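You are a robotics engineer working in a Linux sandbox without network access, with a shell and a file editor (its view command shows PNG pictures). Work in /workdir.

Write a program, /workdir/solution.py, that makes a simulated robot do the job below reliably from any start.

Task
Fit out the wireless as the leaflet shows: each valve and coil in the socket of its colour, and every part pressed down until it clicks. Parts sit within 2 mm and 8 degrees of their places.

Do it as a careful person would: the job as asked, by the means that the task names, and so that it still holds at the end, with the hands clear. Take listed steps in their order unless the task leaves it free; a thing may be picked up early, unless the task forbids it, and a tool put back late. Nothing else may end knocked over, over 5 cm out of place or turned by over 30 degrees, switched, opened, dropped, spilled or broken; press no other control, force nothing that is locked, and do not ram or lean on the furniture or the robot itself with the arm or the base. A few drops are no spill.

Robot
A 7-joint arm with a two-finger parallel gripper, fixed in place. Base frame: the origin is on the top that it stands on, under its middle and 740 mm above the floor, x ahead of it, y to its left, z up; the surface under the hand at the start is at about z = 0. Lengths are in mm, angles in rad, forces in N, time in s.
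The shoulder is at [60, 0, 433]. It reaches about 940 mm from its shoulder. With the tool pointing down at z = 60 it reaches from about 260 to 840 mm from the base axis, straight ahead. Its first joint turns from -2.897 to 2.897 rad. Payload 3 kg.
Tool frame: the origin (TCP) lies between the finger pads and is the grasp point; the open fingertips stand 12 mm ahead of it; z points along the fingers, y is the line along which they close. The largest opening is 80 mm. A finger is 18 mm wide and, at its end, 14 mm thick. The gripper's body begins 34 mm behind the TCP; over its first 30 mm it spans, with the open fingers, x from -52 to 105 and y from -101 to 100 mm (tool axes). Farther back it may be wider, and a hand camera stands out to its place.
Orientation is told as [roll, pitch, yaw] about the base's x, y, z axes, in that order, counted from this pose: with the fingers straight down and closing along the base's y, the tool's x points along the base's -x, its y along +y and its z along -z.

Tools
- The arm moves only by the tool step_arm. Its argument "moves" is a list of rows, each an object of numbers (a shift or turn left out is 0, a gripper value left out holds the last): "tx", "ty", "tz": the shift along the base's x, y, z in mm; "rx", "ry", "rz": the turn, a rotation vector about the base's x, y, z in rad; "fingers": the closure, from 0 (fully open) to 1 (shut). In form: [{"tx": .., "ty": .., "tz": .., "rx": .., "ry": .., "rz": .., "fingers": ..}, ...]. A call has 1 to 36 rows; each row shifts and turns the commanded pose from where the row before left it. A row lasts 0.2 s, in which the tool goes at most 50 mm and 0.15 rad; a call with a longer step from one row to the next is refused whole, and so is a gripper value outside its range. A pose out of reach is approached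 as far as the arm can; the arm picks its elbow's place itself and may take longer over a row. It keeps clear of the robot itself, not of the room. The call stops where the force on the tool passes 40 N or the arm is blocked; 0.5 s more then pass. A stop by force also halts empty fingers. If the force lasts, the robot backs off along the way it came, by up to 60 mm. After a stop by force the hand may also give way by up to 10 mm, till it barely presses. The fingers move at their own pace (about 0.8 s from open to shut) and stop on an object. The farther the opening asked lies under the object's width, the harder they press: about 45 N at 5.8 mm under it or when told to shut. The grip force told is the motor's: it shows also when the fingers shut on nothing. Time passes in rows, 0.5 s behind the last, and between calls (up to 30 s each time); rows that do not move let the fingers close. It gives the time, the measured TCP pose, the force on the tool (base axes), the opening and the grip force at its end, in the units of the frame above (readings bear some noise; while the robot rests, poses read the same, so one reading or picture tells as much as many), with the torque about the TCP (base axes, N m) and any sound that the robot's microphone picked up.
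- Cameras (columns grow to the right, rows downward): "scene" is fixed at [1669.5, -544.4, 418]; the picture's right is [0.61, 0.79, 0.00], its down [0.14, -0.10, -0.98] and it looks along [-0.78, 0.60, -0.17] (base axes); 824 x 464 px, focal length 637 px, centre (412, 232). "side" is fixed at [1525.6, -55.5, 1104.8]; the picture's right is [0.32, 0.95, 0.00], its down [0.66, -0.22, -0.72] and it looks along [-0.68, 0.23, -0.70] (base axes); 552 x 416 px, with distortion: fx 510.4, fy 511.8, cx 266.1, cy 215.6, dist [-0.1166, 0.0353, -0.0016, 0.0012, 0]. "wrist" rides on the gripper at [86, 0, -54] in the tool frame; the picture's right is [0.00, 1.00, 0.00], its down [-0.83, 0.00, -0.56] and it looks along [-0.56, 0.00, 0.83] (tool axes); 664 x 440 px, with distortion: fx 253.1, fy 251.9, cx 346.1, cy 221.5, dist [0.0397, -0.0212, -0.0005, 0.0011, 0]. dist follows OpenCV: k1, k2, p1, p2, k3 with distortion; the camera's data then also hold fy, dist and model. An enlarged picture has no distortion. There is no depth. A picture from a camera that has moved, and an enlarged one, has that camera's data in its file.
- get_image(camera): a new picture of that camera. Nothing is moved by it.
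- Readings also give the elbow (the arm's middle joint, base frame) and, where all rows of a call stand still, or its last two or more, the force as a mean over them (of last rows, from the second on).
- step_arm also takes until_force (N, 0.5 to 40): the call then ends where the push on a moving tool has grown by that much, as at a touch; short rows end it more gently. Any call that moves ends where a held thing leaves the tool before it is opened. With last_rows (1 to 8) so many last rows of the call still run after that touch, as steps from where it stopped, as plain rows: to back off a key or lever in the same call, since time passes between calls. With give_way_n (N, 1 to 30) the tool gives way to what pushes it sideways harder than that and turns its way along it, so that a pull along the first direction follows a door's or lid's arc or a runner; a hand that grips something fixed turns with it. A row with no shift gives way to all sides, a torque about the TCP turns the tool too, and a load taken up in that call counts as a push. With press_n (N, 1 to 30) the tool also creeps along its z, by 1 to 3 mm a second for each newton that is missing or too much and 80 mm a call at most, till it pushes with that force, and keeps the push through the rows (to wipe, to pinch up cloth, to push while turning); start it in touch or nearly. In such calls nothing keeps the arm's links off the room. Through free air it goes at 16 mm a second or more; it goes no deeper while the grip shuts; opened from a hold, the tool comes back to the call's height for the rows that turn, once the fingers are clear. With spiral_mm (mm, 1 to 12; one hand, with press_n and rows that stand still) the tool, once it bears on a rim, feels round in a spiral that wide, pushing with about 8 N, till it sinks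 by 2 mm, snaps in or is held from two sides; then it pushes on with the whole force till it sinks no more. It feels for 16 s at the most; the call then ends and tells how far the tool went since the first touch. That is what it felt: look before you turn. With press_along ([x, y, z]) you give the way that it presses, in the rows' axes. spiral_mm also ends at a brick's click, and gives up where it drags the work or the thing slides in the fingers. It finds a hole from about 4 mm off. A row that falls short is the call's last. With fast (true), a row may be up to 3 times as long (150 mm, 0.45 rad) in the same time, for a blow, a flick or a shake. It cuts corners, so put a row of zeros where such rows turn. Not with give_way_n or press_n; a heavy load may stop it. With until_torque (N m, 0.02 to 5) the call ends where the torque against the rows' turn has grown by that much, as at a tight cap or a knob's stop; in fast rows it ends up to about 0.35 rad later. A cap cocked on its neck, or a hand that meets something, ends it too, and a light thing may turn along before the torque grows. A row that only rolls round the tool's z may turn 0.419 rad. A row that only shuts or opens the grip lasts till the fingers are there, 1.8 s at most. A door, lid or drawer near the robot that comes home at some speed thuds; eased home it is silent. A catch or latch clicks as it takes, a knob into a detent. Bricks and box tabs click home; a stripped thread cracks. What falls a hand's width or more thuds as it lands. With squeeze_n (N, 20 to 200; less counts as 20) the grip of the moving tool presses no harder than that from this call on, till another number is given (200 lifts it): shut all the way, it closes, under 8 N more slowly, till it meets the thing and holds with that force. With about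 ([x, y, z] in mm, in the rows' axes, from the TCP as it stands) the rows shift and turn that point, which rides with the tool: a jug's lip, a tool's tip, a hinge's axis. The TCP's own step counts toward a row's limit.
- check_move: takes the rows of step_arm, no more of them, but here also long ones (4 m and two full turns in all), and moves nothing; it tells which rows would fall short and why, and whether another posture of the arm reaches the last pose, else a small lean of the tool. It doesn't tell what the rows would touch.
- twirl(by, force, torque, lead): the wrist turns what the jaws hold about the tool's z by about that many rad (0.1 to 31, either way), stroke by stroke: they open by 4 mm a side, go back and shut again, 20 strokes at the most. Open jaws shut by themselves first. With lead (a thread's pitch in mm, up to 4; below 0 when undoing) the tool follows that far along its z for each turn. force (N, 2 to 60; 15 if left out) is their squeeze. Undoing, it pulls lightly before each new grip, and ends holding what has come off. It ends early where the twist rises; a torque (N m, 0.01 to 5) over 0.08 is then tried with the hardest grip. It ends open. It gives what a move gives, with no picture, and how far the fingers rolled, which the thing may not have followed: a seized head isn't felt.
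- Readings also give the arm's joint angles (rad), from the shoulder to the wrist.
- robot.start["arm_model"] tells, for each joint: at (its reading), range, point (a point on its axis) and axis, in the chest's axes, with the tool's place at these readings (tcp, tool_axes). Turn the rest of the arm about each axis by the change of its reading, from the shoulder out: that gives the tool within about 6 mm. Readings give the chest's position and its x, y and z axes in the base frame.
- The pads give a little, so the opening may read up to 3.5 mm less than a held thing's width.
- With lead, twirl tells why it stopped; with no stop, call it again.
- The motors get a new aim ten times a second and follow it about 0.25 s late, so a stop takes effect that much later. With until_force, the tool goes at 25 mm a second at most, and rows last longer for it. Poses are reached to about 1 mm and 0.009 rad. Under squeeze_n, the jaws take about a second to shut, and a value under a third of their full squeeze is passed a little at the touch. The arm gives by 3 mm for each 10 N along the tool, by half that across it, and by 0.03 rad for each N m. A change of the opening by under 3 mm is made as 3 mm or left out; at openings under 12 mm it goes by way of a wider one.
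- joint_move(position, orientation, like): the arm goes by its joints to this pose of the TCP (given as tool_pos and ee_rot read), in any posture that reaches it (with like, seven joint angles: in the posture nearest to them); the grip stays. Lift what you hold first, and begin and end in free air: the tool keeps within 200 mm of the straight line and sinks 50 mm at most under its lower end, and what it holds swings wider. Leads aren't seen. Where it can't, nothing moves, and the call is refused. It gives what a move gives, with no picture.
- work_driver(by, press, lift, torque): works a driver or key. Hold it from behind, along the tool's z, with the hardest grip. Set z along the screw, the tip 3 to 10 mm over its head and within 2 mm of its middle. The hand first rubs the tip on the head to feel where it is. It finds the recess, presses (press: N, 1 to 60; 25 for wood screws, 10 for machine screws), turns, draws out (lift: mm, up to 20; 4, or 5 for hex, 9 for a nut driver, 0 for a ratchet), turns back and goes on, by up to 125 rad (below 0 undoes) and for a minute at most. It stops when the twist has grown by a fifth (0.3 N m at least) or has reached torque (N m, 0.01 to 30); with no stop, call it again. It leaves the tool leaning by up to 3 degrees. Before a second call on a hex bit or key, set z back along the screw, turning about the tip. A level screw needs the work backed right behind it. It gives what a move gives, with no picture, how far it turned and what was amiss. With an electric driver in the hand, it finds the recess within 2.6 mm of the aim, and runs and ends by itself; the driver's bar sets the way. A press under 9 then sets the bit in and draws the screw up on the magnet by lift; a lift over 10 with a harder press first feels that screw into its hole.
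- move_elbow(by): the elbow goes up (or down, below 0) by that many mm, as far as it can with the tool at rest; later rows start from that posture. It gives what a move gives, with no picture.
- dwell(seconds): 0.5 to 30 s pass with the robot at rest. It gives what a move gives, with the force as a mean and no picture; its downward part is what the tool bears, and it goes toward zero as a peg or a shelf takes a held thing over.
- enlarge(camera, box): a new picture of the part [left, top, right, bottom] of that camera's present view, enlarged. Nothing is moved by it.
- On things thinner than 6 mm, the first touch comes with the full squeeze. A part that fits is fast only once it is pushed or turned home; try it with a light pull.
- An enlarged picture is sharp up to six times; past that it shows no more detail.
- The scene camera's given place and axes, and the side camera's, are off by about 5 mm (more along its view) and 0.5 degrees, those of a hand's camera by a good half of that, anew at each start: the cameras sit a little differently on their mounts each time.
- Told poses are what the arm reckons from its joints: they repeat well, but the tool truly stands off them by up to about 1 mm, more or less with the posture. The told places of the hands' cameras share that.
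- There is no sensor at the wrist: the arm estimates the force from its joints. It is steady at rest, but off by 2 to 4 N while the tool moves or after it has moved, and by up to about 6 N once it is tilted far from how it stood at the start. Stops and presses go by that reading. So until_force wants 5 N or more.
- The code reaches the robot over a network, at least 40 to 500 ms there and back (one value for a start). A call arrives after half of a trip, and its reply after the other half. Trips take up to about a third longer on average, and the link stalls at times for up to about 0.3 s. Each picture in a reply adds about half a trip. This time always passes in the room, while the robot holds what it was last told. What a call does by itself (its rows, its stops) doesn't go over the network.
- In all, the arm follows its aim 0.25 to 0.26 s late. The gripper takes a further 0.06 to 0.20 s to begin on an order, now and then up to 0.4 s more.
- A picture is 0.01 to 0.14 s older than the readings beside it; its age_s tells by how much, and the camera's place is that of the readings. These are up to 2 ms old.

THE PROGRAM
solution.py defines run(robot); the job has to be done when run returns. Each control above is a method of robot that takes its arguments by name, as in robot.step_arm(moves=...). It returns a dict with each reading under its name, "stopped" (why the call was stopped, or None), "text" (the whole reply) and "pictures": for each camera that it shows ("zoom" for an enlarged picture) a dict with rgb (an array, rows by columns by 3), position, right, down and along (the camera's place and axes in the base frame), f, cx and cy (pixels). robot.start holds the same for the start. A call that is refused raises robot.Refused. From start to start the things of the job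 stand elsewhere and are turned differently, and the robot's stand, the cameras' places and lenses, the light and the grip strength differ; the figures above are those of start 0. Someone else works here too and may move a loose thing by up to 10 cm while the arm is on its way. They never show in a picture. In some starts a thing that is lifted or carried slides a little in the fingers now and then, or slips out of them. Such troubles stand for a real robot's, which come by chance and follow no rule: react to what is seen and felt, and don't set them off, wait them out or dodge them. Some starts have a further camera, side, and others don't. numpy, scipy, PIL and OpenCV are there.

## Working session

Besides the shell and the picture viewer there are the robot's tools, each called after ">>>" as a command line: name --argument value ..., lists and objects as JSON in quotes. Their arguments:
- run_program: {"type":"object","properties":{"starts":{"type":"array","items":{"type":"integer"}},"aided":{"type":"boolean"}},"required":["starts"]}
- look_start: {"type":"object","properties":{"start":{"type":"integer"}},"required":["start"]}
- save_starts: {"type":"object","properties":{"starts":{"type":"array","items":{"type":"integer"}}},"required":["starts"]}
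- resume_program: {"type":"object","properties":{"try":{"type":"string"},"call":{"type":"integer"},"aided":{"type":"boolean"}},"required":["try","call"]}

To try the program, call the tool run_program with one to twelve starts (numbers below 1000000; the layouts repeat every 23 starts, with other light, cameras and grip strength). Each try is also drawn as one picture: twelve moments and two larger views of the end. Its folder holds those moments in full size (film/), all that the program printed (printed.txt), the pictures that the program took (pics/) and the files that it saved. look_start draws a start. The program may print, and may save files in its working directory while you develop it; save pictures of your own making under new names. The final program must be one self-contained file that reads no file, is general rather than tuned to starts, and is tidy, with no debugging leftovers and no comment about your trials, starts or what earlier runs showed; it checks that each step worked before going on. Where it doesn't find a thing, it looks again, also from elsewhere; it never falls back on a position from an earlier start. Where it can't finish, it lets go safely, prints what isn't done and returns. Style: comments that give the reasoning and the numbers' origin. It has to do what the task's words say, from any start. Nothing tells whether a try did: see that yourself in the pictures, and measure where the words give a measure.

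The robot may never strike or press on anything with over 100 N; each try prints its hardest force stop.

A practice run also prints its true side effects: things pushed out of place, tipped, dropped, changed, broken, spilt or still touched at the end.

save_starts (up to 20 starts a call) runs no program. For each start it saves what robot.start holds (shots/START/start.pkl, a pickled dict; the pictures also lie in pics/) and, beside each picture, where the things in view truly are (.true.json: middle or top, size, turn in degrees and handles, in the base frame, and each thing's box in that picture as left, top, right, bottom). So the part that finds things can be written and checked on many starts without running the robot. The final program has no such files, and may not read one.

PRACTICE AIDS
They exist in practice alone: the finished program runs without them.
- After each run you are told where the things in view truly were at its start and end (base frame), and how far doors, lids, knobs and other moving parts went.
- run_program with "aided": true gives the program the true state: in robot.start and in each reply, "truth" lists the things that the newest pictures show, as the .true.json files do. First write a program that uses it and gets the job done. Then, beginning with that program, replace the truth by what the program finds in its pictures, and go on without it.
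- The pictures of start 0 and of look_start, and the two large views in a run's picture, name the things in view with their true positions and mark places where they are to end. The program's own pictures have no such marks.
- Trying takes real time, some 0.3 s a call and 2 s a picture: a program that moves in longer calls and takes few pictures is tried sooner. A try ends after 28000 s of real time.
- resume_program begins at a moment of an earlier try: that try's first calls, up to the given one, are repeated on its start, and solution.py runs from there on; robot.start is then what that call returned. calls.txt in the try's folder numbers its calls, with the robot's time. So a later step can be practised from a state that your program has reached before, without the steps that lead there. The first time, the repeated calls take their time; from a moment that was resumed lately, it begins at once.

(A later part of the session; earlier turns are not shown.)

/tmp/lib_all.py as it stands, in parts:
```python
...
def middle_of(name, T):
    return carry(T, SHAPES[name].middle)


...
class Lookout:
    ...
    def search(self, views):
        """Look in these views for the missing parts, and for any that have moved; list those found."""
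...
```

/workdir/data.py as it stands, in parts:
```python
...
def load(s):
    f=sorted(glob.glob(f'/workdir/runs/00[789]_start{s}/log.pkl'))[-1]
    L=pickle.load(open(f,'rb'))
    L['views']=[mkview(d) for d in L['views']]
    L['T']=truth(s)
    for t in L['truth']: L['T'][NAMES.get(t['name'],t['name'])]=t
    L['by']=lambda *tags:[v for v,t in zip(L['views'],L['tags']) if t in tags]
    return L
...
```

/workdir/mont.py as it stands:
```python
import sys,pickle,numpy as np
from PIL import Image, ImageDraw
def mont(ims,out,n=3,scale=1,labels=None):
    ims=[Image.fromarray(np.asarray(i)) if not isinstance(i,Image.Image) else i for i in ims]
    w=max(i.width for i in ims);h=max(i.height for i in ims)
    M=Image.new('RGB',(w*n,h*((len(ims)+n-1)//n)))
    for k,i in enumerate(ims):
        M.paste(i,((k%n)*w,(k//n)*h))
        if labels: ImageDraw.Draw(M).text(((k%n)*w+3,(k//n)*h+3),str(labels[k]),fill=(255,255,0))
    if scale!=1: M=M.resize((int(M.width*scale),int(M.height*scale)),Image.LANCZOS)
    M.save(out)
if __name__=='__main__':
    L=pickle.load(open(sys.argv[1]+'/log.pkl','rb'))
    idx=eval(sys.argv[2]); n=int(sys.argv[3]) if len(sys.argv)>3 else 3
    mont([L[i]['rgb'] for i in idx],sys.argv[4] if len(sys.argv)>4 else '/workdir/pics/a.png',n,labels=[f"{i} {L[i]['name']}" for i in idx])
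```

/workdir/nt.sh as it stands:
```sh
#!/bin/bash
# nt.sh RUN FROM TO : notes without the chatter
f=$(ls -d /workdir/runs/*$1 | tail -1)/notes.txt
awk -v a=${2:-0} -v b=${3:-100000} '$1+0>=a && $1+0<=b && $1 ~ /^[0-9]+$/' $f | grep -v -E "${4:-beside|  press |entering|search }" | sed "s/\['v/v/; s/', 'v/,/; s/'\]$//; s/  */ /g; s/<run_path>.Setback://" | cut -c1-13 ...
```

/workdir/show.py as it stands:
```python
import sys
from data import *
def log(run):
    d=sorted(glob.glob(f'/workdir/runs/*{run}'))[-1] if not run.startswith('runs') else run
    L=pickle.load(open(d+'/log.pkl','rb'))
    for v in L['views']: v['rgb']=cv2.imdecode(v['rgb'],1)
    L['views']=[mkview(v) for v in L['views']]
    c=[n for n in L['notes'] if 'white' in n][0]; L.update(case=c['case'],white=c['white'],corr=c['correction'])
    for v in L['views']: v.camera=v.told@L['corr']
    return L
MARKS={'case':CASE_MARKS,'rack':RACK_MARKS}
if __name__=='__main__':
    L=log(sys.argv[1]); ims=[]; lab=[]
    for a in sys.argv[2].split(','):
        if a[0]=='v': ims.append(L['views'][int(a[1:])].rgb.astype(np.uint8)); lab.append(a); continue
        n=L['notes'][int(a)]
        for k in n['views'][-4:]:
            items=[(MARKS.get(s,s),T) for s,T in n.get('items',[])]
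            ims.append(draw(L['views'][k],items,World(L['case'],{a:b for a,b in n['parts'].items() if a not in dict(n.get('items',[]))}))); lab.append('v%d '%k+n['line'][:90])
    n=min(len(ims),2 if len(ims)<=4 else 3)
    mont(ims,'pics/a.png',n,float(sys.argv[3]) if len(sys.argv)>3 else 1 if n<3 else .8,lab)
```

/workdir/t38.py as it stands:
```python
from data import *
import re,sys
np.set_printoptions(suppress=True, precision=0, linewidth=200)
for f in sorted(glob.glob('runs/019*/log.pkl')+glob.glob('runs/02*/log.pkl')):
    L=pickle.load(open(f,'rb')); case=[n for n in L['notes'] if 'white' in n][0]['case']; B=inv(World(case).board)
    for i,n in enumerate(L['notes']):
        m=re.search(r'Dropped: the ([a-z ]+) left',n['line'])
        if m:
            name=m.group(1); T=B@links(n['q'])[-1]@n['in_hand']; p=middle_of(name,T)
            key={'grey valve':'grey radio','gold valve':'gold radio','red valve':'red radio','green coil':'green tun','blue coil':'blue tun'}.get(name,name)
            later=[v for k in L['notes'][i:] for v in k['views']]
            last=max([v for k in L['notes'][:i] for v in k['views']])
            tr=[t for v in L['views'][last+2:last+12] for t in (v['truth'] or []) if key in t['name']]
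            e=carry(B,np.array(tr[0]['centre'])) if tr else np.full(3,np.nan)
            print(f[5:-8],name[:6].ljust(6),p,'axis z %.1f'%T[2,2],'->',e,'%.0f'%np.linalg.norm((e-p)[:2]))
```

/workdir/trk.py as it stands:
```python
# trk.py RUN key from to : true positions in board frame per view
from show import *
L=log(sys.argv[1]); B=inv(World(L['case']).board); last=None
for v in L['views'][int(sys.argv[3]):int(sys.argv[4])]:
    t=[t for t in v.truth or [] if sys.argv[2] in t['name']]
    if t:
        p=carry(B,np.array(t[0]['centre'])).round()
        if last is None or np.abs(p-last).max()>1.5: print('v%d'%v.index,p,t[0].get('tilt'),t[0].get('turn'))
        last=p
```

>>> run_program --starts '[4605,4606,4609,4610,4616,4617,4618,4619,4621]' --aided true

```text
start 4605: the program ran to its end; ended at 1041 s after 579 calls; force stops 0; side effects: none; picture: runs/026_start4605/film.png
truly, at the start (base frame, mm): grey radio valve middle [284.0, 261.0, 26.0], turned 91.0 degrees; gold radio valve middle [637.0, 105.0, 19.0], turned -174.0 degrees; red radio valve middle [640.0, 205.0, 60.0], turned 0.0 degrees; green tuning coil middle [569.0, 117.0, 21.0], turned -64.0 degrees; blue tuning coil middle [347.0, 78.0, 19.0], turned -100.0 degrees; frame aerial middle [755.0, 290.0, 27.0], turned 160.0 degrees; screening can middle [263.0, 395.0, 36.0], turned 152.0 degrees; tuning knob middle [173.0, 269.0, 24.0], turned -107.0 degrees; beige work board middle [480.0, 310.0, 12.0], turned 0.0 degrees; wireless case middle [480.0, 375.0, 46.0], turned 0.0 degrees
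truly, at the end (base frame, mm): grey radio valve middle [382.0, 414.0, 109.0], turned 179.0 degrees; gold radio valve middle [452.0, 413.0, 116.0], turned 0.0 degrees; red radio valve middle [519.0, 413.0, 116.0], turned 89.0 degrees; green tuning coil middle [382.0, 335.0, 104.0], turned 179.0 degrees; blue tuning coil middle [452.0, 335.0, 110.0], turned 179.0 degrees; frame aerial middle [585.0, 413.0, 142.0], turned -180.0 degrees; screening can middle [382.0, 413.0, 115.0], turned -142.0 degrees; tuning knob middle [550.0, 335.0, 82.0], turned 93.0 degrees; wireless case middle [480.0, 375.0, 46.0], turned 0.0 degrees; beige work board middle [480.0, 310.0, 12.0], turned 0.0 degrees
Setback: the green coil left the fingers
Setback: the fingers missed the green coil
Setback: the fingers missed the green coil
All parts are seated and have clicked.
seated 8 setbacks 3 sim 1041 real 1556 cpu 195 views 163

start 4606: the program ran to its end; ended at 1525 s after 698 calls; force stops 0; side effects: none; picture: runs/026_start4606/film.png
truly, at the start (base frame, mm): grey radio valve middle [346.0, 265.0, 26.0], turned -84.0 degrees; gold radio valve middle [455.0, 437.0, 19.0], turned 58.0 degrees; red radio valve middle [326.0, 711.0, 29.0], turned 155.0 degrees; green tuning coil middle [432.0, 560.0, 20.0], turned -56.0 degrees; blue tuning coil middle [437.0, 487.0, 19.0], turned -83.0 degrees; frame aerial middle [260.0, 725.0, 86.0], turned 90.0 degrees; screening can middle [265.0, 293.0, 36.0], turned 127.0 degrees; tuning knob middle [145.0, 281.0, 24.0], turned 112.0 degrees
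truly, at the end (base frame, mm): grey radio valve middle [137.0, 382.0, 109.0], turned -1.0 degrees; gold radio valve middle [138.0, 452.0, 116.0], turned 180.0 degrees; red radio valve middle [138.0, 519.0, 116.0], turned 89.0 degrees; green tuning coil middle [440.0, 407.0, 19.0], turned -91.0 degrees; blue tuning coil middle [436.0, 369.0, 19.0], turned 86.0 degrees; frame aerial middle [137.0, 585.0, 142.0], turned 90.0 degrees; screening can middle [137.0, 382.0, 115.0], turned 43.0 degrees; tuning knob middle [145.0, 281.0, 24.0], turned 112.0 degrees; beige work board middle [240.0, 480.0, 12.0], turned 90.0 degrees; wireless case middle [175.0, 480.0, 46.0], turned 90.0 degrees; foremast middle [595.0, 570.0, -221.0], turned 90.0 degrees; green work board middle [455.0, 340.0, -293.0], turned 90.0 degrees; mainmast middle [595.0, 620.0, -225.0], turned 90.0 degrees; flagstaff middle [595.0, 687.0, -258.0], turned -90.0 degrees
Setback: the grey valve left the fingers
Setback: the hand met something on its way in
Setback: the green coil is not where it was
Setback: the hand met something at the blue coil
Setback: no way to take the green coil
Setback: the green coil is not where it was
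Setback: a move was stopped (None)
Setback: the green coil is not where it was
Setback: the hand met something on its way in
Not fitted: green coil, blue coil, knob
"solution.py", line 2590, in work
    dev_setback()  #DEV
    ~~~~~~~~~~~^^
  File "solution.py", line 2639, in dev_setback
    raise RuntimeError('too many setbacks')
RuntimeError: too many setbacks

seated 5 setbacks 9 sim 1525 real 2101 cpu 366 views 213

start 4609: the program ran to its end; ended at 793 s after 427 calls; force stops 0; side effects: none; picture: runs/026_start4609/film.png
truly, at the start (base frame, mm): grey radio valve middle [655.0, -123.0, 16.0], turned -44.0 degrees; gold radio valve middle [640.0, 91.0, 29.0], turned 126.0 degrees; red radio valve middle [731.0, 294.0, 29.0], turned 109.0 degrees; green tuning coil middle [793.0, 186.0, 19.0], turned 148.0 degrees; blue tuning coil middle [766.0, 138.0, 19.0], turned 17.0 degrees; frame aerial middle [727.0, 381.0, 19.0], turned -107.0 degrees; screening can middle [370.0, 0.0, 36.0], turned 133.0 degrees; tuning knob middle [276.0, 71.0, 24.0], turned 45.0 degrees; wireless case middle [463.0, 216.0, 46.0], turned 45.0 degrees; wireless leaflet middle [584.0, 619.0, 133.0], turned 45.0 degrees; beige work board middle [509.0, 170.0, 12.0], turned 45.0 degrees
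truly, at the end (base frame, mm): grey radio valve middle [367.0, 174.0, 109.0], turned -45.0 degrees; gold radio valve middle [417.0, 223.0, 116.0], turned -45.0 degrees; red radio valve middle [463.0, 270.0, 116.0], turned 135.0 degrees; green tuning coil middle [422.0, 118.0, 104.0], turned -135.0 degrees; blue tuning coil middle [472.0, 168.0, 110.0], turned -135.0 degrees; frame aerial middle [511.0, 317.0, 142.0], turned -135.0 degrees; screening can middle [367.0, 174.0, 115.0], turned 101.0 degrees; tuning knob middle [541.0, 237.0, 82.0], turned 115.0 degrees; wireless case middle [463.0, 216.0, 46.0], turned 45.0 degrees; beige work board middle [509.0, 170.0, 12.0], turned 45.0 degrees
Setback: the can is not where it was
All parts are seated and have clicked.
seated 8 setbacks 1 sim 793 real 1342 cpu 161 views 121

start 4610: the program ran to its end; ended at 732 s after 405 calls; force stops 0; side effects: none; picture: runs/026_start4610/film.png
truly, at the start (base frame, mm): grey radio valve middle [226.0, -392.0, 26.0], turned -179.0 degrees; gold radio valve middle [202.0, -310.0, 29.0], turned 67.0 degrees; red radio valve middle [715.0, -358.0, 29.0], turned -42.0 degrees; green tuning coil middle [346.0, -423.0, 19.0], turned 0.0 degrees; blue tuning coil middle [537.0, -445.0, 19.0], turned -45.0 degrees; frame aerial middle [437.0, -266.0, 63.0], turned -2.0 degrees; screening can middle [194.0, -238.0, 35.0], turned 80.0 degrees; tuning knob middle [280.0, -236.0, 24.0], turned 126.0 degrees; beige work board middle [480.0, -240.0, 12.0], turned 0.0 degrees; wireless case middle [480.0, -175.0, 46.0], turned 0.0 degrees
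truly, at the end (base frame, mm): grey radio valve middle [382.0, -137.0, 109.0], turned 90.0 degrees; gold radio valve middle [453.0, -136.0, 116.0], turned 90.0 degrees; red radio valve middle [519.0, -137.0, 116.0], turned -90.0 degrees; green tuning coil middle [382.0, -215.0, 104.0], turned 0.0 degrees; blue tuning coil middle [452.0, -215.0, 110.0], turned -1.0 degrees; frame aerial middle [585.0, -137.0, 142.0], turned 0.0 degrees; screening can middle [382.0, -137.0, 115.0], turned -136.0 degrees; tuning knob middle [550.0, -215.0, 82.0], turned 178.0 degrees; wireless case middle [480.0, -175.0, 46.0], turned 0.0 degrees; beige work board middle [480.0, -240.0, 12.0], turned 0.0 degrees
All parts are seated and have clicked.
seated 8 setbacks 0 sim 732 real 1260 cpu 145 views 113

start 4616: the program ran to its end; ended at 1015 s after 520 calls; force stops 0; side effects: wl blue coil on the floor; picture: runs/026_start4616/film.png
truly, at the start (base frame, mm): grey radio valve middle [403.0, 315.0, 17.0], turned 142.0 degrees; gold radio valve middle [448.0, 346.0, 22.0], turned 131.0 degrees; red radio valve middle [287.0, 73.0, 29.0], turned 29.0 degrees; green tuning coil middle [351.0, 198.0, 29.0], turned -50.0 degrees; blue tuning coil middle [602.0, 399.0, 29.0], turned 131.0 degrees; frame aerial middle [296.0, -57.0, 20.0], turned 30.0 degrees; screening can middle [717.0, 308.0, 36.0], turned -27.0 degrees; tuning knob middle [750.0, 247.0, 24.0], turned -135.0 degrees; beige work board middle [516.0, 148.0, 12.0], turned -135.0 degrees
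truly, at the end (base frame, mm): grey radio valve middle [658.0, 145.0, 109.0], turned -135.0 degrees; gold radio valve middle [609.0, 96.0, 116.0], turned -135.0 degrees; red radio valve middle [562.0, 48.0, 116.0], turned 46.0 degrees; green tuning coil middle [603.0, 200.0, 104.0], turned -136.0 degrees; blue tuning coil middle [929.0, 1055.0, -721.0], turned 127.0 degrees; frame aerial middle [515.0, 1.0, 142.0], turned 45.0 degrees; screening can middle [658.0, 145.0, 115.0], turned -37.0 degrees; tuning knob middle [750.0, 248.0, 24.0], turned -135.0 degrees; wireless leaflet middle [442.0, -300.0, 133.0], turned -135.0 degrees; wireless case middle [562.0, 103.0, 46.0], turned -135.0 degrees; beige work board middle [516.0, 149.0, 12.0], turned -135.0 degrees
Setback: the grey valve left the fingers
Setback: the blue coil left the fingers
Not found: blue coil
Not fitted: blue coil, knob
seated 6 setbacks 2 sim 1015 real 1477 cpu 234 views 161

start 4617: the program ran to its end; ended at 1000 s after 515 calls; force stops 0; side effects: none; picture: runs/026_start4617/film.png
truly, at the start (base frame, mm): grey radio valve middle [386.0, 66.0, 50.0], turned -102.0 degrees; gold radio valve middle [418.0, 9.0, 19.0], turned -37.0 degrees; red radio valve middle [691.0, 111.0, 29.0], turned 170.0 degrees; green tuning coil middle [229.0, 54.0, 29.0], turned 108.0 degrees; blue tuning coil middle [606.0, 12.0, 21.0], turned -63.0 degrees; frame aerial middle [780.0, 162.0, 18.0], turned 143.0 degrees; screening can middle [248.0, 165.0, 36.0], turned 82.0 degrees; tuning knob middle [245.0, 305.0, 24.0], turned 0.0 degrees; beige work board middle [480.0, 210.0, 12.0], turned 0.0 degrees; wireless case middle [480.0, 275.0, 46.0], turned 0.0 degrees
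truly, at the end (base frame, mm): grey radio valve middle [383.0, 314.0, 109.0], turned -90.0 degrees; gold radio valve middle [453.0, 314.0, 116.0], turned -1.0 degrees; red radio valve middle [518.0, 314.0, 116.0], turned -90.0 degrees; green tuning coil middle [382.0, 236.0, 104.0], turned 180.0 degrees; blue tuning coil middle [452.0, 236.0, 110.0], turned 0.0 degrees; frame aerial middle [585.0, 314.0, 142.0], turned -180.0 degrees; screening can middle [382.0, 314.0, 115.0], turned -18.0 degrees; tuning knob middle [550.0, 236.0, 82.0], turned 165.0 degrees; wireless case middle [480.0, 276.0, 46.0], turned 0.0 degrees; beige work board middle [480.0, 211.0, 12.0], turned 0.0 degrees
Setback: the can left the fingers
Setback: the aerial left the fingers
All parts are seated and have clicked.
seated 8 setbacks 2 sim 999 real 1611 cpu 169 views 149

start 4618: the program ran to its end; ended at 920 s after 476 calls; force stops 0; side effects: none; picture: runs/026_start4618/film.png
truly, at the start (base frame, mm): grey radio valve middle [516.0, -102.0, 16.0], turned -177.0 degrees; gold radio valve middle [551.0, 74.0, 29.0], turned 138.0 degrees; red radio valve middle [633.0, 274.0, 29.0], turned 64.0 degrees; green tuning coil middle [358.0, -69.0, 29.0], turned -148.0 degrees; blue tuning coil middle [709.0, 237.0, 29.0], turned -57.0 degrees; frame aerial middle [654.0, 373.0, 22.0], turned -128.0 degrees; screening can middle [273.0, 32.0, 36.0], turned -157.0 degrees; tuning knob middle [267.0, -70.0, 24.0], turned -140.0 degrees; wireless leaflet middle [513.0, 619.0, 133.0], turned 45.0 degrees; wireless case middle [392.0, 216.0, 46.0], turned 45.0 degrees
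truly, at the end (base frame, mm): grey radio valve middle [297.0, 173.0, 109.0], turned 136.0 degrees; gold radio valve middle [347.0, 222.0, 116.0], turned -45.0 degrees; red radio valve middle [393.0, 269.0, 116.0], turned 134.0 degrees; green tuning coil middle [352.0, 118.0, 104.0], turned 44.0 degrees; blue tuning coil middle [401.0, 167.0, 110.0], turned -135.0 degrees; frame aerial middle [440.0, 317.0, 142.0], turned -135.0 degrees; screening can middle [297.0, 173.0, 115.0], turned 11.0 degrees; tuning knob middle [470.0, 237.0, 82.0], turned 151.0 degrees; wireless case middle [393.0, 216.0, 46.0], turned 45.0 degrees; beige work board middle [439.0, 170.0, 12.0], turned 45.0 degrees
Setback: the hand met something on its way in
Setback: the green coil left the fingers
Setback: the blue coil left the fingers
All parts are seated and have clicked.
seated 8 setbacks 3 sim 920 real 1440 cpu 185 views 142

start 4619: the program ran to its end; ended at 872 s after 477 calls; force stops 0; side effects: none; picture: runs/026_start4619/film.png
truly, at the start (base frame, mm): grey radio valve middle [514.0, -47.0, 26.0], turned -8.0 degrees; gold radio valve middle [573.0, 7.0, 29.0], turned 98.0 degrees; red radio valve middle [671.0, 265.0, 29.0], turned 90.0 degrees; green tuning coil middle [378.0, -78.0, 29.0], turned -179.0 degrees; blue tuning coil middle [767.0, 238.0, 29.0], turned 0.0 degrees; frame aerial middle [735.0, 353.0, 25.0], turned -84.0 degrees; screening can middle [315.0, -7.0, 36.0], turned 81.0 degrees; tuning knob middle [334.0, 76.0, 24.0], turned 33.0 degrees; wireless case middle [463.0, 216.0, 46.0], turned 45.0 degrees; beige work board middle [509.0, 170.0, 12.0], turned 45.0 degrees
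truly, at the end (base frame, mm): grey radio valve middle [367.0, 173.0, 109.0], turned 135.0 degrees; gold radio valve middle [417.0, 223.0, 116.0], turned 45.0 degrees; red radio valve middle [464.0, 269.0, 116.0], turned -45.0 degrees; green tuning coil middle [422.0, 118.0, 104.0], turned -137.0 degrees; blue tuning coil middle [472.0, 168.0, 110.0], turned -136.0 degrees; frame aerial middle [511.0, 317.0, 142.0], turned -135.0 degrees; screening can middle [367.0, 173.0, 115.0], turned 72.0 degrees; tuning knob middle [541.0, 237.0, 82.0], turned 148.0 degrees; wireless case middle [463.0, 216.0, 46.0], turned 45.0 degrees; beige work board middle [509.0, 170.0, 12.0], turned 45.0 degrees
Setback: the grey valve left the fingers
Setback: the red valve does not go into the rack
Setback: the hand met something at the aerial
Setback: the blue coil is not where it was
All parts are seated and have clicked.
seated 8 setbacks 4 sim 872 real 1405 cpu 177 views 141

start 4621: the program ran to its end; ended at 851 s after 499 calls; force stops 0; side effects: none; picture: runs/026_start4621/film.png
truly, at the start (base frame, mm): grey radio valve middle [438.0, 480.0, 16.0], turned -154.0 degrees; gold radio valve middle [434.0, 542.0, 21.0], turned 72.0 degrees; red radio valve middle [299.0, 633.0, 29.0], turned 98.0 degrees; green tuning coil middle [447.0, 352.0, 19.0], turned -120.0 degrees; blue tuning coil middle [439.0, 419.0, 19.0], turned 31.0 degrees; frame aerial middle [259.0, 731.0, 23.0], turned 35.0 degrees; screening can middle [280.0, 141.0, 36.0], turned 60.0 degrees; tuning knob middle [226.0, 237.0, 24.0], turned -104.0 degrees; wireless case middle [175.0, 430.0, 46.0], turned 90.0 degrees; beige work board middle [240.0, 430.0, 12.0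], turned 90.0 degrees; wireless leaflet middle [-37.0, 800.0, 133.0], turned 91.0 degrees
truly, at the end (base frame, mm): grey radio valve middle [137.0, 332.0, 109.0], turned -180.0 degrees; gold radio valve middle [137.0, 403.0, 116.0], turned 90.0 degrees; red radio valve middle [137.0, 468.0, 116.0], turned 180.0 degrees; green tuning coil middle [215.0, 332.0, 104.0], turned 90.0 degrees; blue tuning coil middle [215.0, 402.0, 110.0], turned -89.0 degrees; frame aerial middle [137.0, 535.0, 142.0], turned -90.0 degrees; screening can middle [137.0, 332.0, 115.0], turned -11.0 degrees; tuning knob middle [215.0, 500.0, 82.0], turned -137.0 degrees; wireless case middle [175.0, 430.0, 46.0], turned 90.0 degrees; beige work board middle [240.0, 430.0, 12.0], turned 90.0 degrees
Setback: the hand met something at the gold valve
Setback: the knob is not where it was
All parts are seated and have clicked.
seated 8 setbacks 2 sim 850 real 1363 cpu 174 views 140
```

```bash
cd /workdir; python t38.py | grep "^02[56]"; grep -n "MET\|back\|stopped" runs/026_start*/notes.txt | grep -v "SETBACK\|left the tool" | cut -c1-330; n=$(grep -n "Dropped: the blue" runs/026_start4616/notes.txt | cut -d: -f1); ./nt.sh 026_start4616 $((n-22)) $((n+2))
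```

```text
025_start2300 blue c [ -79. -134.  197.] axis z -0.4 -> [  249. -1204.  -699.] 1119
025_start2302 grey v [-98. -94. 100.] axis z -0.2 -> [-244.  -41.   27.] 155
025_start2302 gold v [-196. -203.   49.] axis z 0.1 -> [-198. -201.   20.] 3
026_start4605 green  [  91. -193.   49.] axis z 0.2 -> [ 379. -361.   20.] 333
026_start4606 grey v [-216. -105.   49.] axis z 0.0 -> [-212. -101.   26.] 6
026_start4616 grey v [-98. 104. 144.] axis z 1.0 -> [-96. 302.  16.] 197
026_start4616 blue c [-105. -113.  125.] axis z 0.5 -> [-933. -348. -721.] 861
026_start4617 can    [-173.   16.  144.] axis z 0.0 -> [-200.   68.   36.] 58
026_start4617 aerial [ 268. -302.   54.] axis z -0.3 -> [ 286. -314.   12.] 22
026_start4618 green  [-225. -111.   57.] axis z -0.0 -> [-228. -118.   29.] 8
026_start4618 blue c [ 150. -120.  105.] axis z 0.8 -> [212. -58.  29.] 87
026_start4619 grey v [-151. -157.   74.] axis z 0.0 -> [-138. -150.   32.] 15
runs/026_start4606/notes.txt:185:184 t636   MET None [  0.   0. -16.] [ -1.68  -3.76 -16.19] [-0.4  0.2  1.7] None 15.13 [45.] [ 1.56  0.97 -0.37  1.28  0.38  0.95 -0.45] 
runs/026_start4606/notes.txt:186:185 t637   back [-1.6 -1.1  1. ] 
runs/026_start4606/notes.txt:388:387 t1522   MET None [  0.   0. -48.] [ -0.27   3.6  -46.11] [-1.2 -0.7  1.5] None 7.75 [45.] [ 0.69  0.91  0.06  1.88 -0.12  0.36  0.84] 
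runs/026_start4606/notes.txt:389:388 t1523   back [-0.7 -1.6  1. ] 
runs/026_start4606/notes.txt:399:    raise Setback('the hand met something on its way in')
runs/026_start4606/notes.txt:400:<run_path>.Setback: the hand met something on its way in
runs/026_start4606/notes.txt:404:Traceback (most recent call last):
runs/026_start4606/notes.txt:412:    dev_setback()  #DEV
runs/026_start4606/notes.txt:414:  File "solution.py", line 2639, in dev_setback
runs/026_start4606/notes.txt:415:    raise RuntimeError('too many setbacks')
runs/026_start4606/notes.txt:416:RuntimeError: too many setbacks
runs/026_start4618/notes.txt:144:143 t457   MET aerial [  0.   0. -16.] [  2.53  -1.98 -13.49] [ 0.4 -1.9 -0.2] None 20.46 [45.] [ 0.41  0.84 -0.12  1.89  1.13  1.65  0.34] 
runs/026_start4618/notes.txt:145:144 t458   back [ 0.3 -1.5 -0.7] 
238 t680 pressed green coil True [0.24 0.38 0.39] [-0.8 -0.7 4. ] 
239 t682 check green coil 0.60 2.38 5.44 [ 0.28 0.14 -0.1 ] v107
240 t684 == next blue coil [] 
241 t695 inspect blue coil 2.30 45.53 0.63 0.10 v108,109
242 t695 spin blue coil 0 25.14 all 0 49.66 
243 t695 grip blue coil 8.36 h41 a55 t70 36.00 
244 t701 escape None [ 0.32 1.07 0.61 1.27 -0.9 1.19 -2.26] [ 1.19 0.89 -0.51 1.88 2.14 0.38 1.36] 
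245 t702 swing None [ 0.32 1.07 0.61 1.27 -0.9 1.19 -2.26] [ 1.19 0.89 -0.51 1.88 2.14 0.38 1.36] 
246 t713 outside [ 0. 0. -32.] [-1.6 2.2 2.2] 
247 t715 before blue coil 56.00 0.50 2.57 [-0.03 0.28 -0.12] 0.39 v110
248 t718 at grip [-0.31 -0.76 -0.48] [0. 0. 0.] [-1.1 -1.9 2.5] 
249 t720 gripped 35.10 36.00 [-1.1 -1.9 2.8] 39.30 
250 t722 spin blue coil -7 1.99 all 0 6.91 
251 t722 held blue coil 0.61 True 0.81 h41 a55 t70 v111,112
252 t722 seat costs inf 
253 t722 park blue coil [ 80. -105. 24.] [0. 0. 1.] 
254 t733 stopped stopped in row 26: the held thing left the tool; the commanded pose is now the measured one travel come 
255 t734 !! SETBACK <run_path>.Dropped: the blue coil left the fingers 
256 t748 escape None [ 2.6 -0.53 -2.17 2. -0.89 0.67 -1.61] [ 1.06 0.52 -0.36 1.66 -0.06 1.06 -1.63] 
257 t750 swing None [ 2.6 -0.53 -2.18 2. -0.89 0.67 -1.61] [ 1.06 0.52 -0.36 1.66 -0.06 1.06 -1.63] 
```

```bash
cd /workdir; n=$(grep -n "== next green" runs/026_start4606/notes.txt | head -1 | cut -d: -f1); ./nt.sh 026_start4606 $((n-2)) 1000 "  press |entering|outside"
```

```text
286 t881 check aerial 0.41 1.04 14.31 [ 0.47 -0.2 -0.43] v131
287 t883 == next green coil [] 
288 t898 inspect green coil 2.06 37.17 0.67 0.19 v132,133
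289 t898 spin green coil 0 8.51 all 0 26.58 
290 t898 beside blue coil 1.54 41.62 0.16 3.15 v132,133
291 t898 push green coil [ 87.76 -204.91 25.76] [-46. 0. 0.] 
293 t913 pushed 45.60 [-2.1 -1.3 0.9] 
294 t915 == next green coil [] 
295 t922 inspect green coil 0.36 0.47 0.19 9.97 v134,135
296 t922 !! SETBACK  the green coil is not where it was 
297 t947 search green coil 0.00 0.00 0.07 v140,141
298 t966 escape None [ 2.1 -0.16 -0.33 2.59 0.29 0.65 1.26] [ 1.51 0.81 -0.2 1.23 0.58 0.91 1.25] 
299 t970 swing None [ 2.1 -0.15 -0.32 2.59 0.29 0.65 1.26] [ 1.51 0.81 -0.2 1.23 0.58 0.91 1.25] 
300 t985 search green coil 0.00 0.00 0.07 v146,147
301 t985 == next blue coil [] 
302 t1003 inspect blue coil 2.19 48.21 0.64 34.32 v148,149
303 t1003 spin blue coil -30 23.01 all -30 23.01 
304 t1003 grip blue coil 3.49 h70 a50 t130 38.00 
306 t1013 before blue coil 58.00 0.69 2.72 [ 0.4 -0.18 0.7 ] 0.88 v150
307 t1016 at grip [7.3 1.14 8.79] [ 0.01 -0.01 -0.01] [-1.4 -1.3 0.5] 
308 t1019 !! SETBACK  the hand met something at the blue coil 
309 t1044 search blue coil 2.76 52.45 0.44 v155,156
310 t1044 search green coil 2.39 43.11 0.46 v155,156
311 t1062 inspect blue coil 2.06 44.52 0.64 1.70 v157,158
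312 t1062 spin blue coil -26 18.05 all -26 18.05 
313 t1076 inspect green coil 1.87 41.54 0.67 1.37 v159,160
314 t1076 spin green coil -27 14.19 all -27 14.19 
315 t1076 == next green coil [] 
316 t1092 inspect green coil 1.95 41.60 0.66 0.23 v161,162
317 t1092 spin green coil 1 12.89 all 1 25.62 
318 t1092 beside blue coil 1.96 45.04 0.63 0.25 v161,162
319 t1092 push green coil [ 74.15 -199. 15.36] [-46. 0. 0.] 
321 t1105 pushed 45.21 [-0.8 -0.5 1.6] 
322 t1107 == next green coil [] 
323 t1116 inspect green coil 2.41 9.52 0.55 10.84 v163,164
324 t1116 spin green coil 5 15.98 all 5 15.98 
325 t1116 beside blue coil 0.52 14.49 0.13 2.91 v163,164
326 t1116 grip green coil inf h7 a-130 t90 32.00 
327 t1116 !! SETBACK  no way to take the green coil 
328 t1123 == next green coil [] 
329 t1136 inspect green coil 2.20 8.84 0.65 0.51 v165,166
330 t1136 spin green coil 3 12.12 all 3 7.63 
331 t1136 beside blue coil 0.49 12.23 0.14 2.85 v165,166
332 t1150 inspect blue coil 2.05 41.35 0.64 30.89 v167,168
333 t1150 spin blue coil 22 35.17 all 22 35.17 
334 t1150 push green coil [ 38.33 -202.85 25.62] [-46. 0. 0.] 
336 t1166 pushed 46.90 [-1.6 -0.3 2.6] 
337 t1168 == next green coil [] 
338 t1181 inspect green coil -0.09 0.16 0.66 8.26 v169,170
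339 t1181 !! SETBACK  the green coil is not where it was 
340 t1207 search blue coil 2.49 104.05 0.47 v175,176
341 t1207 search green coil 2.50 75.04 0.48 v175,176
342 t1224 inspect blue coil 1.92 44.41 0.63 1.07 v177,178
343 t1224 spin blue coil -23 20.55 all -23 20.55 
344 t1236 inspect green coil 1.92 41.46 0.69 0.91 v179,180
345 t1236 spin green coil -20 19.91 all -20 19.91 
346 t1236 == next green coil [] 
347 t1251 inspect green coil 1.90 41.48 0.69 0.07 v181,182
348 t1251 spin green coil 0 17.27 all 0 37.18 
349 t1251 beside blue coil 1.85 45.08 0.67 0.24 v181,182
350 t1251 push green coil [ -1.37 -200.95 25.55] [-46. 0. 0.] 
351 t1270 !! SETBACK  a move was stopped (None) 
352 t1272 == next green coil [] 
353 t1283 inspect green coil 1.81 41.87 0.65 0.39 v183,184
354 t1283 spin green coil -4 2.22 all 0 47.42 
355 t1283 beside blue coil 1.99 44.35 0.66 0.22 v183,184
356 t1283 push green coil [ -1.26 -200.66 25.32] [-46. 0. 0.] 
358 t1297 pushed 45.70 [-1.2 -1.2 1.6] 
359 t1299 == next green coil [] 
360 t1307 inspect green coil 1.98 5.49 0.51 3.22 v185,186
361 t1307 !! SETBACK  the green coil is not where it was 
362 t1332 search green coil 2.17 38.60 0.19 v191,192
363 t1345 inspect green coil 1.11 13.35 0.19 18.15 v193,194
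364 t1345 search green coil 1.99 46.73 0.17 v193,194
365 t1365 inspect green coil 1.44 13.96 0.16 21.23 v195,196
366 t1400 search green coil 2.02 81.04 0.15 v201,202
367 t1419 inspect green coil 0.81 14.78 0.16 8.82 v203,204
368 t1419 search blue coil 2.61 223.93 0.53 v203,204
369 t1419 search green coil 2.44 180.96 0.53 v203,204
370 t1449 inspect blue coil 2.01 42.70 0.62 1.06 v205,206
371 t1449 spin blue coil -8 22.97 all -8 22.97 
372 t1462 inspect green coil 1.87 39.69 0.66 0.39 v207,208
373 t1462 spin green coil -12 18.85 all -12 18.85 
374 t1462 == next green coil [] 
375 t1478 inspect green coil 1.91 40.13 0.65 0.19 v209,210
376 t1478 spin green coil 0 20.66 all 0 39.50 
377 t1478 beside blue coil 1.89 43.11 0.60 0.34 v209,210
378 t1478 push green coil [ -73.41 -253.16 21.27] [ 0.01 46. 0. ] 
380 t1494 pushed 8.14 [-1.1 -0.3 0.9] 
381 t1496 == next green coil [] 
382 t1508 inspect green coil 2.01 41.22 0.64 3.53 v211,212
383 t1508 spin green coil -3 13.50 all -3 13.50 
384 t1508 beside blue coil 1.87 44.23 0.61 0.50 v211,212
385 t1508 push green coil [ -73. -252.08 21.42] [ 0.01 46. 0. ] 
387 t1522 MET None [ 0. 0. -48.] [ -0.27 3.6 -46.11] [-1.2 -0.7 1.5] None 7.75 [45.] [ 0.69 0.91 0.06 1.88 -0.12 0.36 0.84] 
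388 t1523 back [-0.7 -1.6 1. ] 
389 t1523 !! SETBACK  the hand met something on its way in 
390 t1525 !! CRASH ^^^^^^^^^^^^^^^^^^^^^^^^^^^^^^^
```

```bash
cd /workdir; python show.py 026_start4606 288,323; python trk.py 026_start4606 "blue tun" 0 213; echo; python trk.py 026_start4606 "green tun" 0 213
```

```text
v0 [   7. -197.   19.] 90 None
v102 [   2. -198.   19.] 90 None
v134 [ -24. -202.   19.] 91 None
v151 [ -10. -201.   19.] 90 None
v163 [ -38. -202.   20.] 92 None
v169 [ -81. -196.   19.] 90 None
v185 [-111. -195.   19.] 90 None

v0 [  80. -192.   20.] 92 None
v102 [  43. -203.   19.] 90 None
v134 [  16. -201.   19.] 90 None
v151 [  30. -199.   19.] 90 None
v163 [   0. -201.   19.] 90 None
v169 [ -37. -200.   19.] 90 None
v185 [ -74. -201.   19.] 90 None
```

View /workdir/pics/a.png

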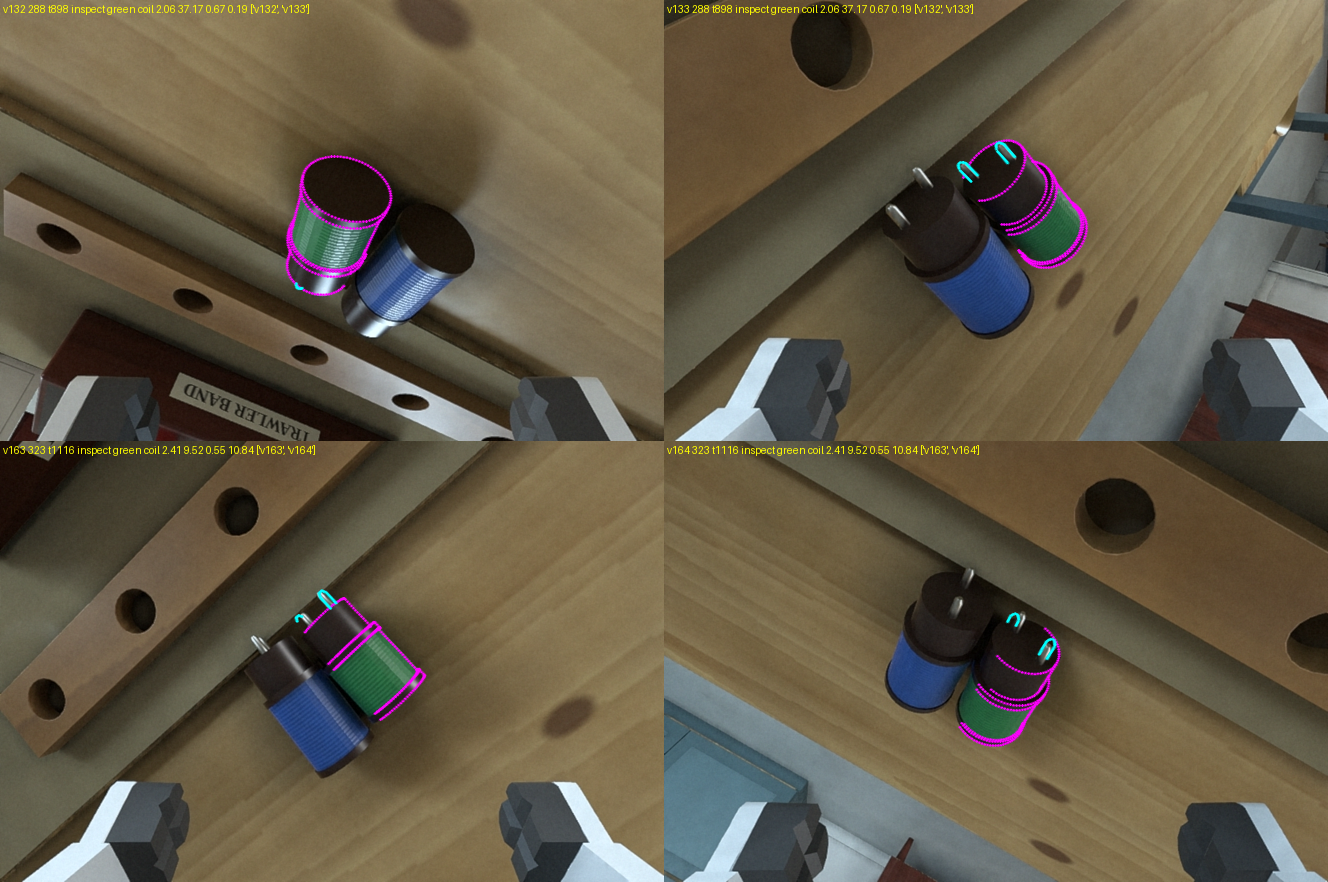

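```bash
cd /workdir; cat > t39.py <<'EOF'
# neighbour check statistics: was the neighbour truly off its model pose?
from data import *
import re
rows=[]
for f in sorted(glob.glob('runs/019*/log.pkl')+glob.glob('runs/02*/log.pkl')):
    L=pickle.load(open(f,'rb'))
    for n in L['notes']:
        m=re.search(r' beside ([a-z ]+) (\S+) (\S+) (\S+) (\S+) ',n['line'])
        if m:
            name=m.group(1); vote,area,share,ap=map(float,m.groups()[1:])
            key={'grey valve':'grey radio','gold valve':'gold radio','red valve':'red radio','green coil':'green tun','blue coil':'blue tun'}.get(name,name)
            tr=[t for k in n['views'][::-1] for t in (L['views'][k]['truth'] or []) if key in t['name']]
            if tr and name in n['parts']: rows.append((np.linalg.norm(middle_of(name,n['parts'][name])-tr[0]['centre']),vote,area,share,ap))
r=np.array(rows); moved=r[:,0]>5; print(len(r),moved.sum())
np.set_printoptions(suppress=True,precision=2)
print(r[moved])
for label,rule in {'old':(r[:,1]<.5)&(r[:,3]<.2)|(r[:,4]>4),'share<.2':(r[:,3]<.2)|(r[:,4]>4),'share<.25':(r[:,3]<.25)|(r[:,4]>4),'share<.3':(r[:,3]<.3)|(r[:,4]>4)}.items(): print(label,(rule&moved).sum(),(rule&~moved).sum())
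EOF
python t39.py; grep -h "as much as" runs/00[56]*/printed.txt | head -3 | cut -c1-400
```

```text
648 23
[[ 5.84  1.86 20.18  0.34  3.48]
 [ 5.96  0.64 31.53  0.43  6.01]
 [23.05  1.15 34.35  0.52  0.37]
 [10.99  1.87 37.58  0.08  0.95]
 [15.39  0.52 18.55  0.14  0.48]
 [15.39  0.43 12.57  0.17  1.28]
 [15.39 -0.11 15.02  0.12  2.09]
 [11.43  1.18 36.57  0.17  5.03]
 [22.78  0.58 15.15  0.13  3.21]
 [59.82 -2.79 22.32  0.01  1.28]
 [ 9.19  0.85 18.75  0.25  5.83]
 [21.49 -1.46 39.22  0.06  2.38]
 [36.87 -2.35 42.05  0.06  3.25]
 [ 6.27  0.99 16.06  0.06  1.72]
 [ 6.27  1.01 16.41  0.07  2.64]
 [ 6.27  0.67 13.2   0.08  3.25]
 [ 5.36  1.51 42.07  0.51  3.31]
 [ 5.36  1.38 35.3   0.21  4.7 ]
 [18.45 -0.97 18.07  0.04  2.15]
 [ 7.06  2.21 43.26  0.41  4.41]
 [38.39 -2.25 12.11  0.04  1.3 ]
 [27.51  0.52 14.49  0.13  2.91]
 [27.51  0.49 12.23  0.14  2.85]]
old 13 7
share<.2 20 8
share<.25 20 10
share<.3 20 17
touch [521.9, -137.3, 142.7] [-0.005, 0.0, 0.0] F [-1.4, 0.6, 3.6] T [-0.25, 0.02, 0.05] 37.0 35.0 stopped in row 5: the force on the tool changed by as much as was asked; the commanded pose now lies on the row's line, as far along as the tool got {'stopped in row 5': "the force on the tool changed by as much as was asked; the commanded pose now lies on the row's line, as far along as the tool got
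touch [521.8, -137.2, 142.8] [0.007, -0.002, 0.0] F [-0.7, 0.9, 3.4] T [-0.31, 0.01, 0.03] 37.0 35.2 stopped in row 4: the force on the tool changed by as much as was asked; the commanded pose now lies on the row's line, as far along as the tool got {'stopped in row 4': "the force on the tool changed by as much as was asked; the commanded pose now lies on the row's line, as far along as the tool g
touch [520.4, -136.9, 142.6] [0.009, 0.0, 0.0] F [-0.9, 0.6, 2.0] T [-0.21, -0.04, 0.0] 37.0 34.8 stopped in row 5: the force on the tool changed by as much as was asked; the commanded pose now lies on the row's line, as far along as the tool got {'stopped in row 5': "the force on the tool changed by as much as was asked; the commanded pose now lies on the row's line, as far along as the tool got"
```

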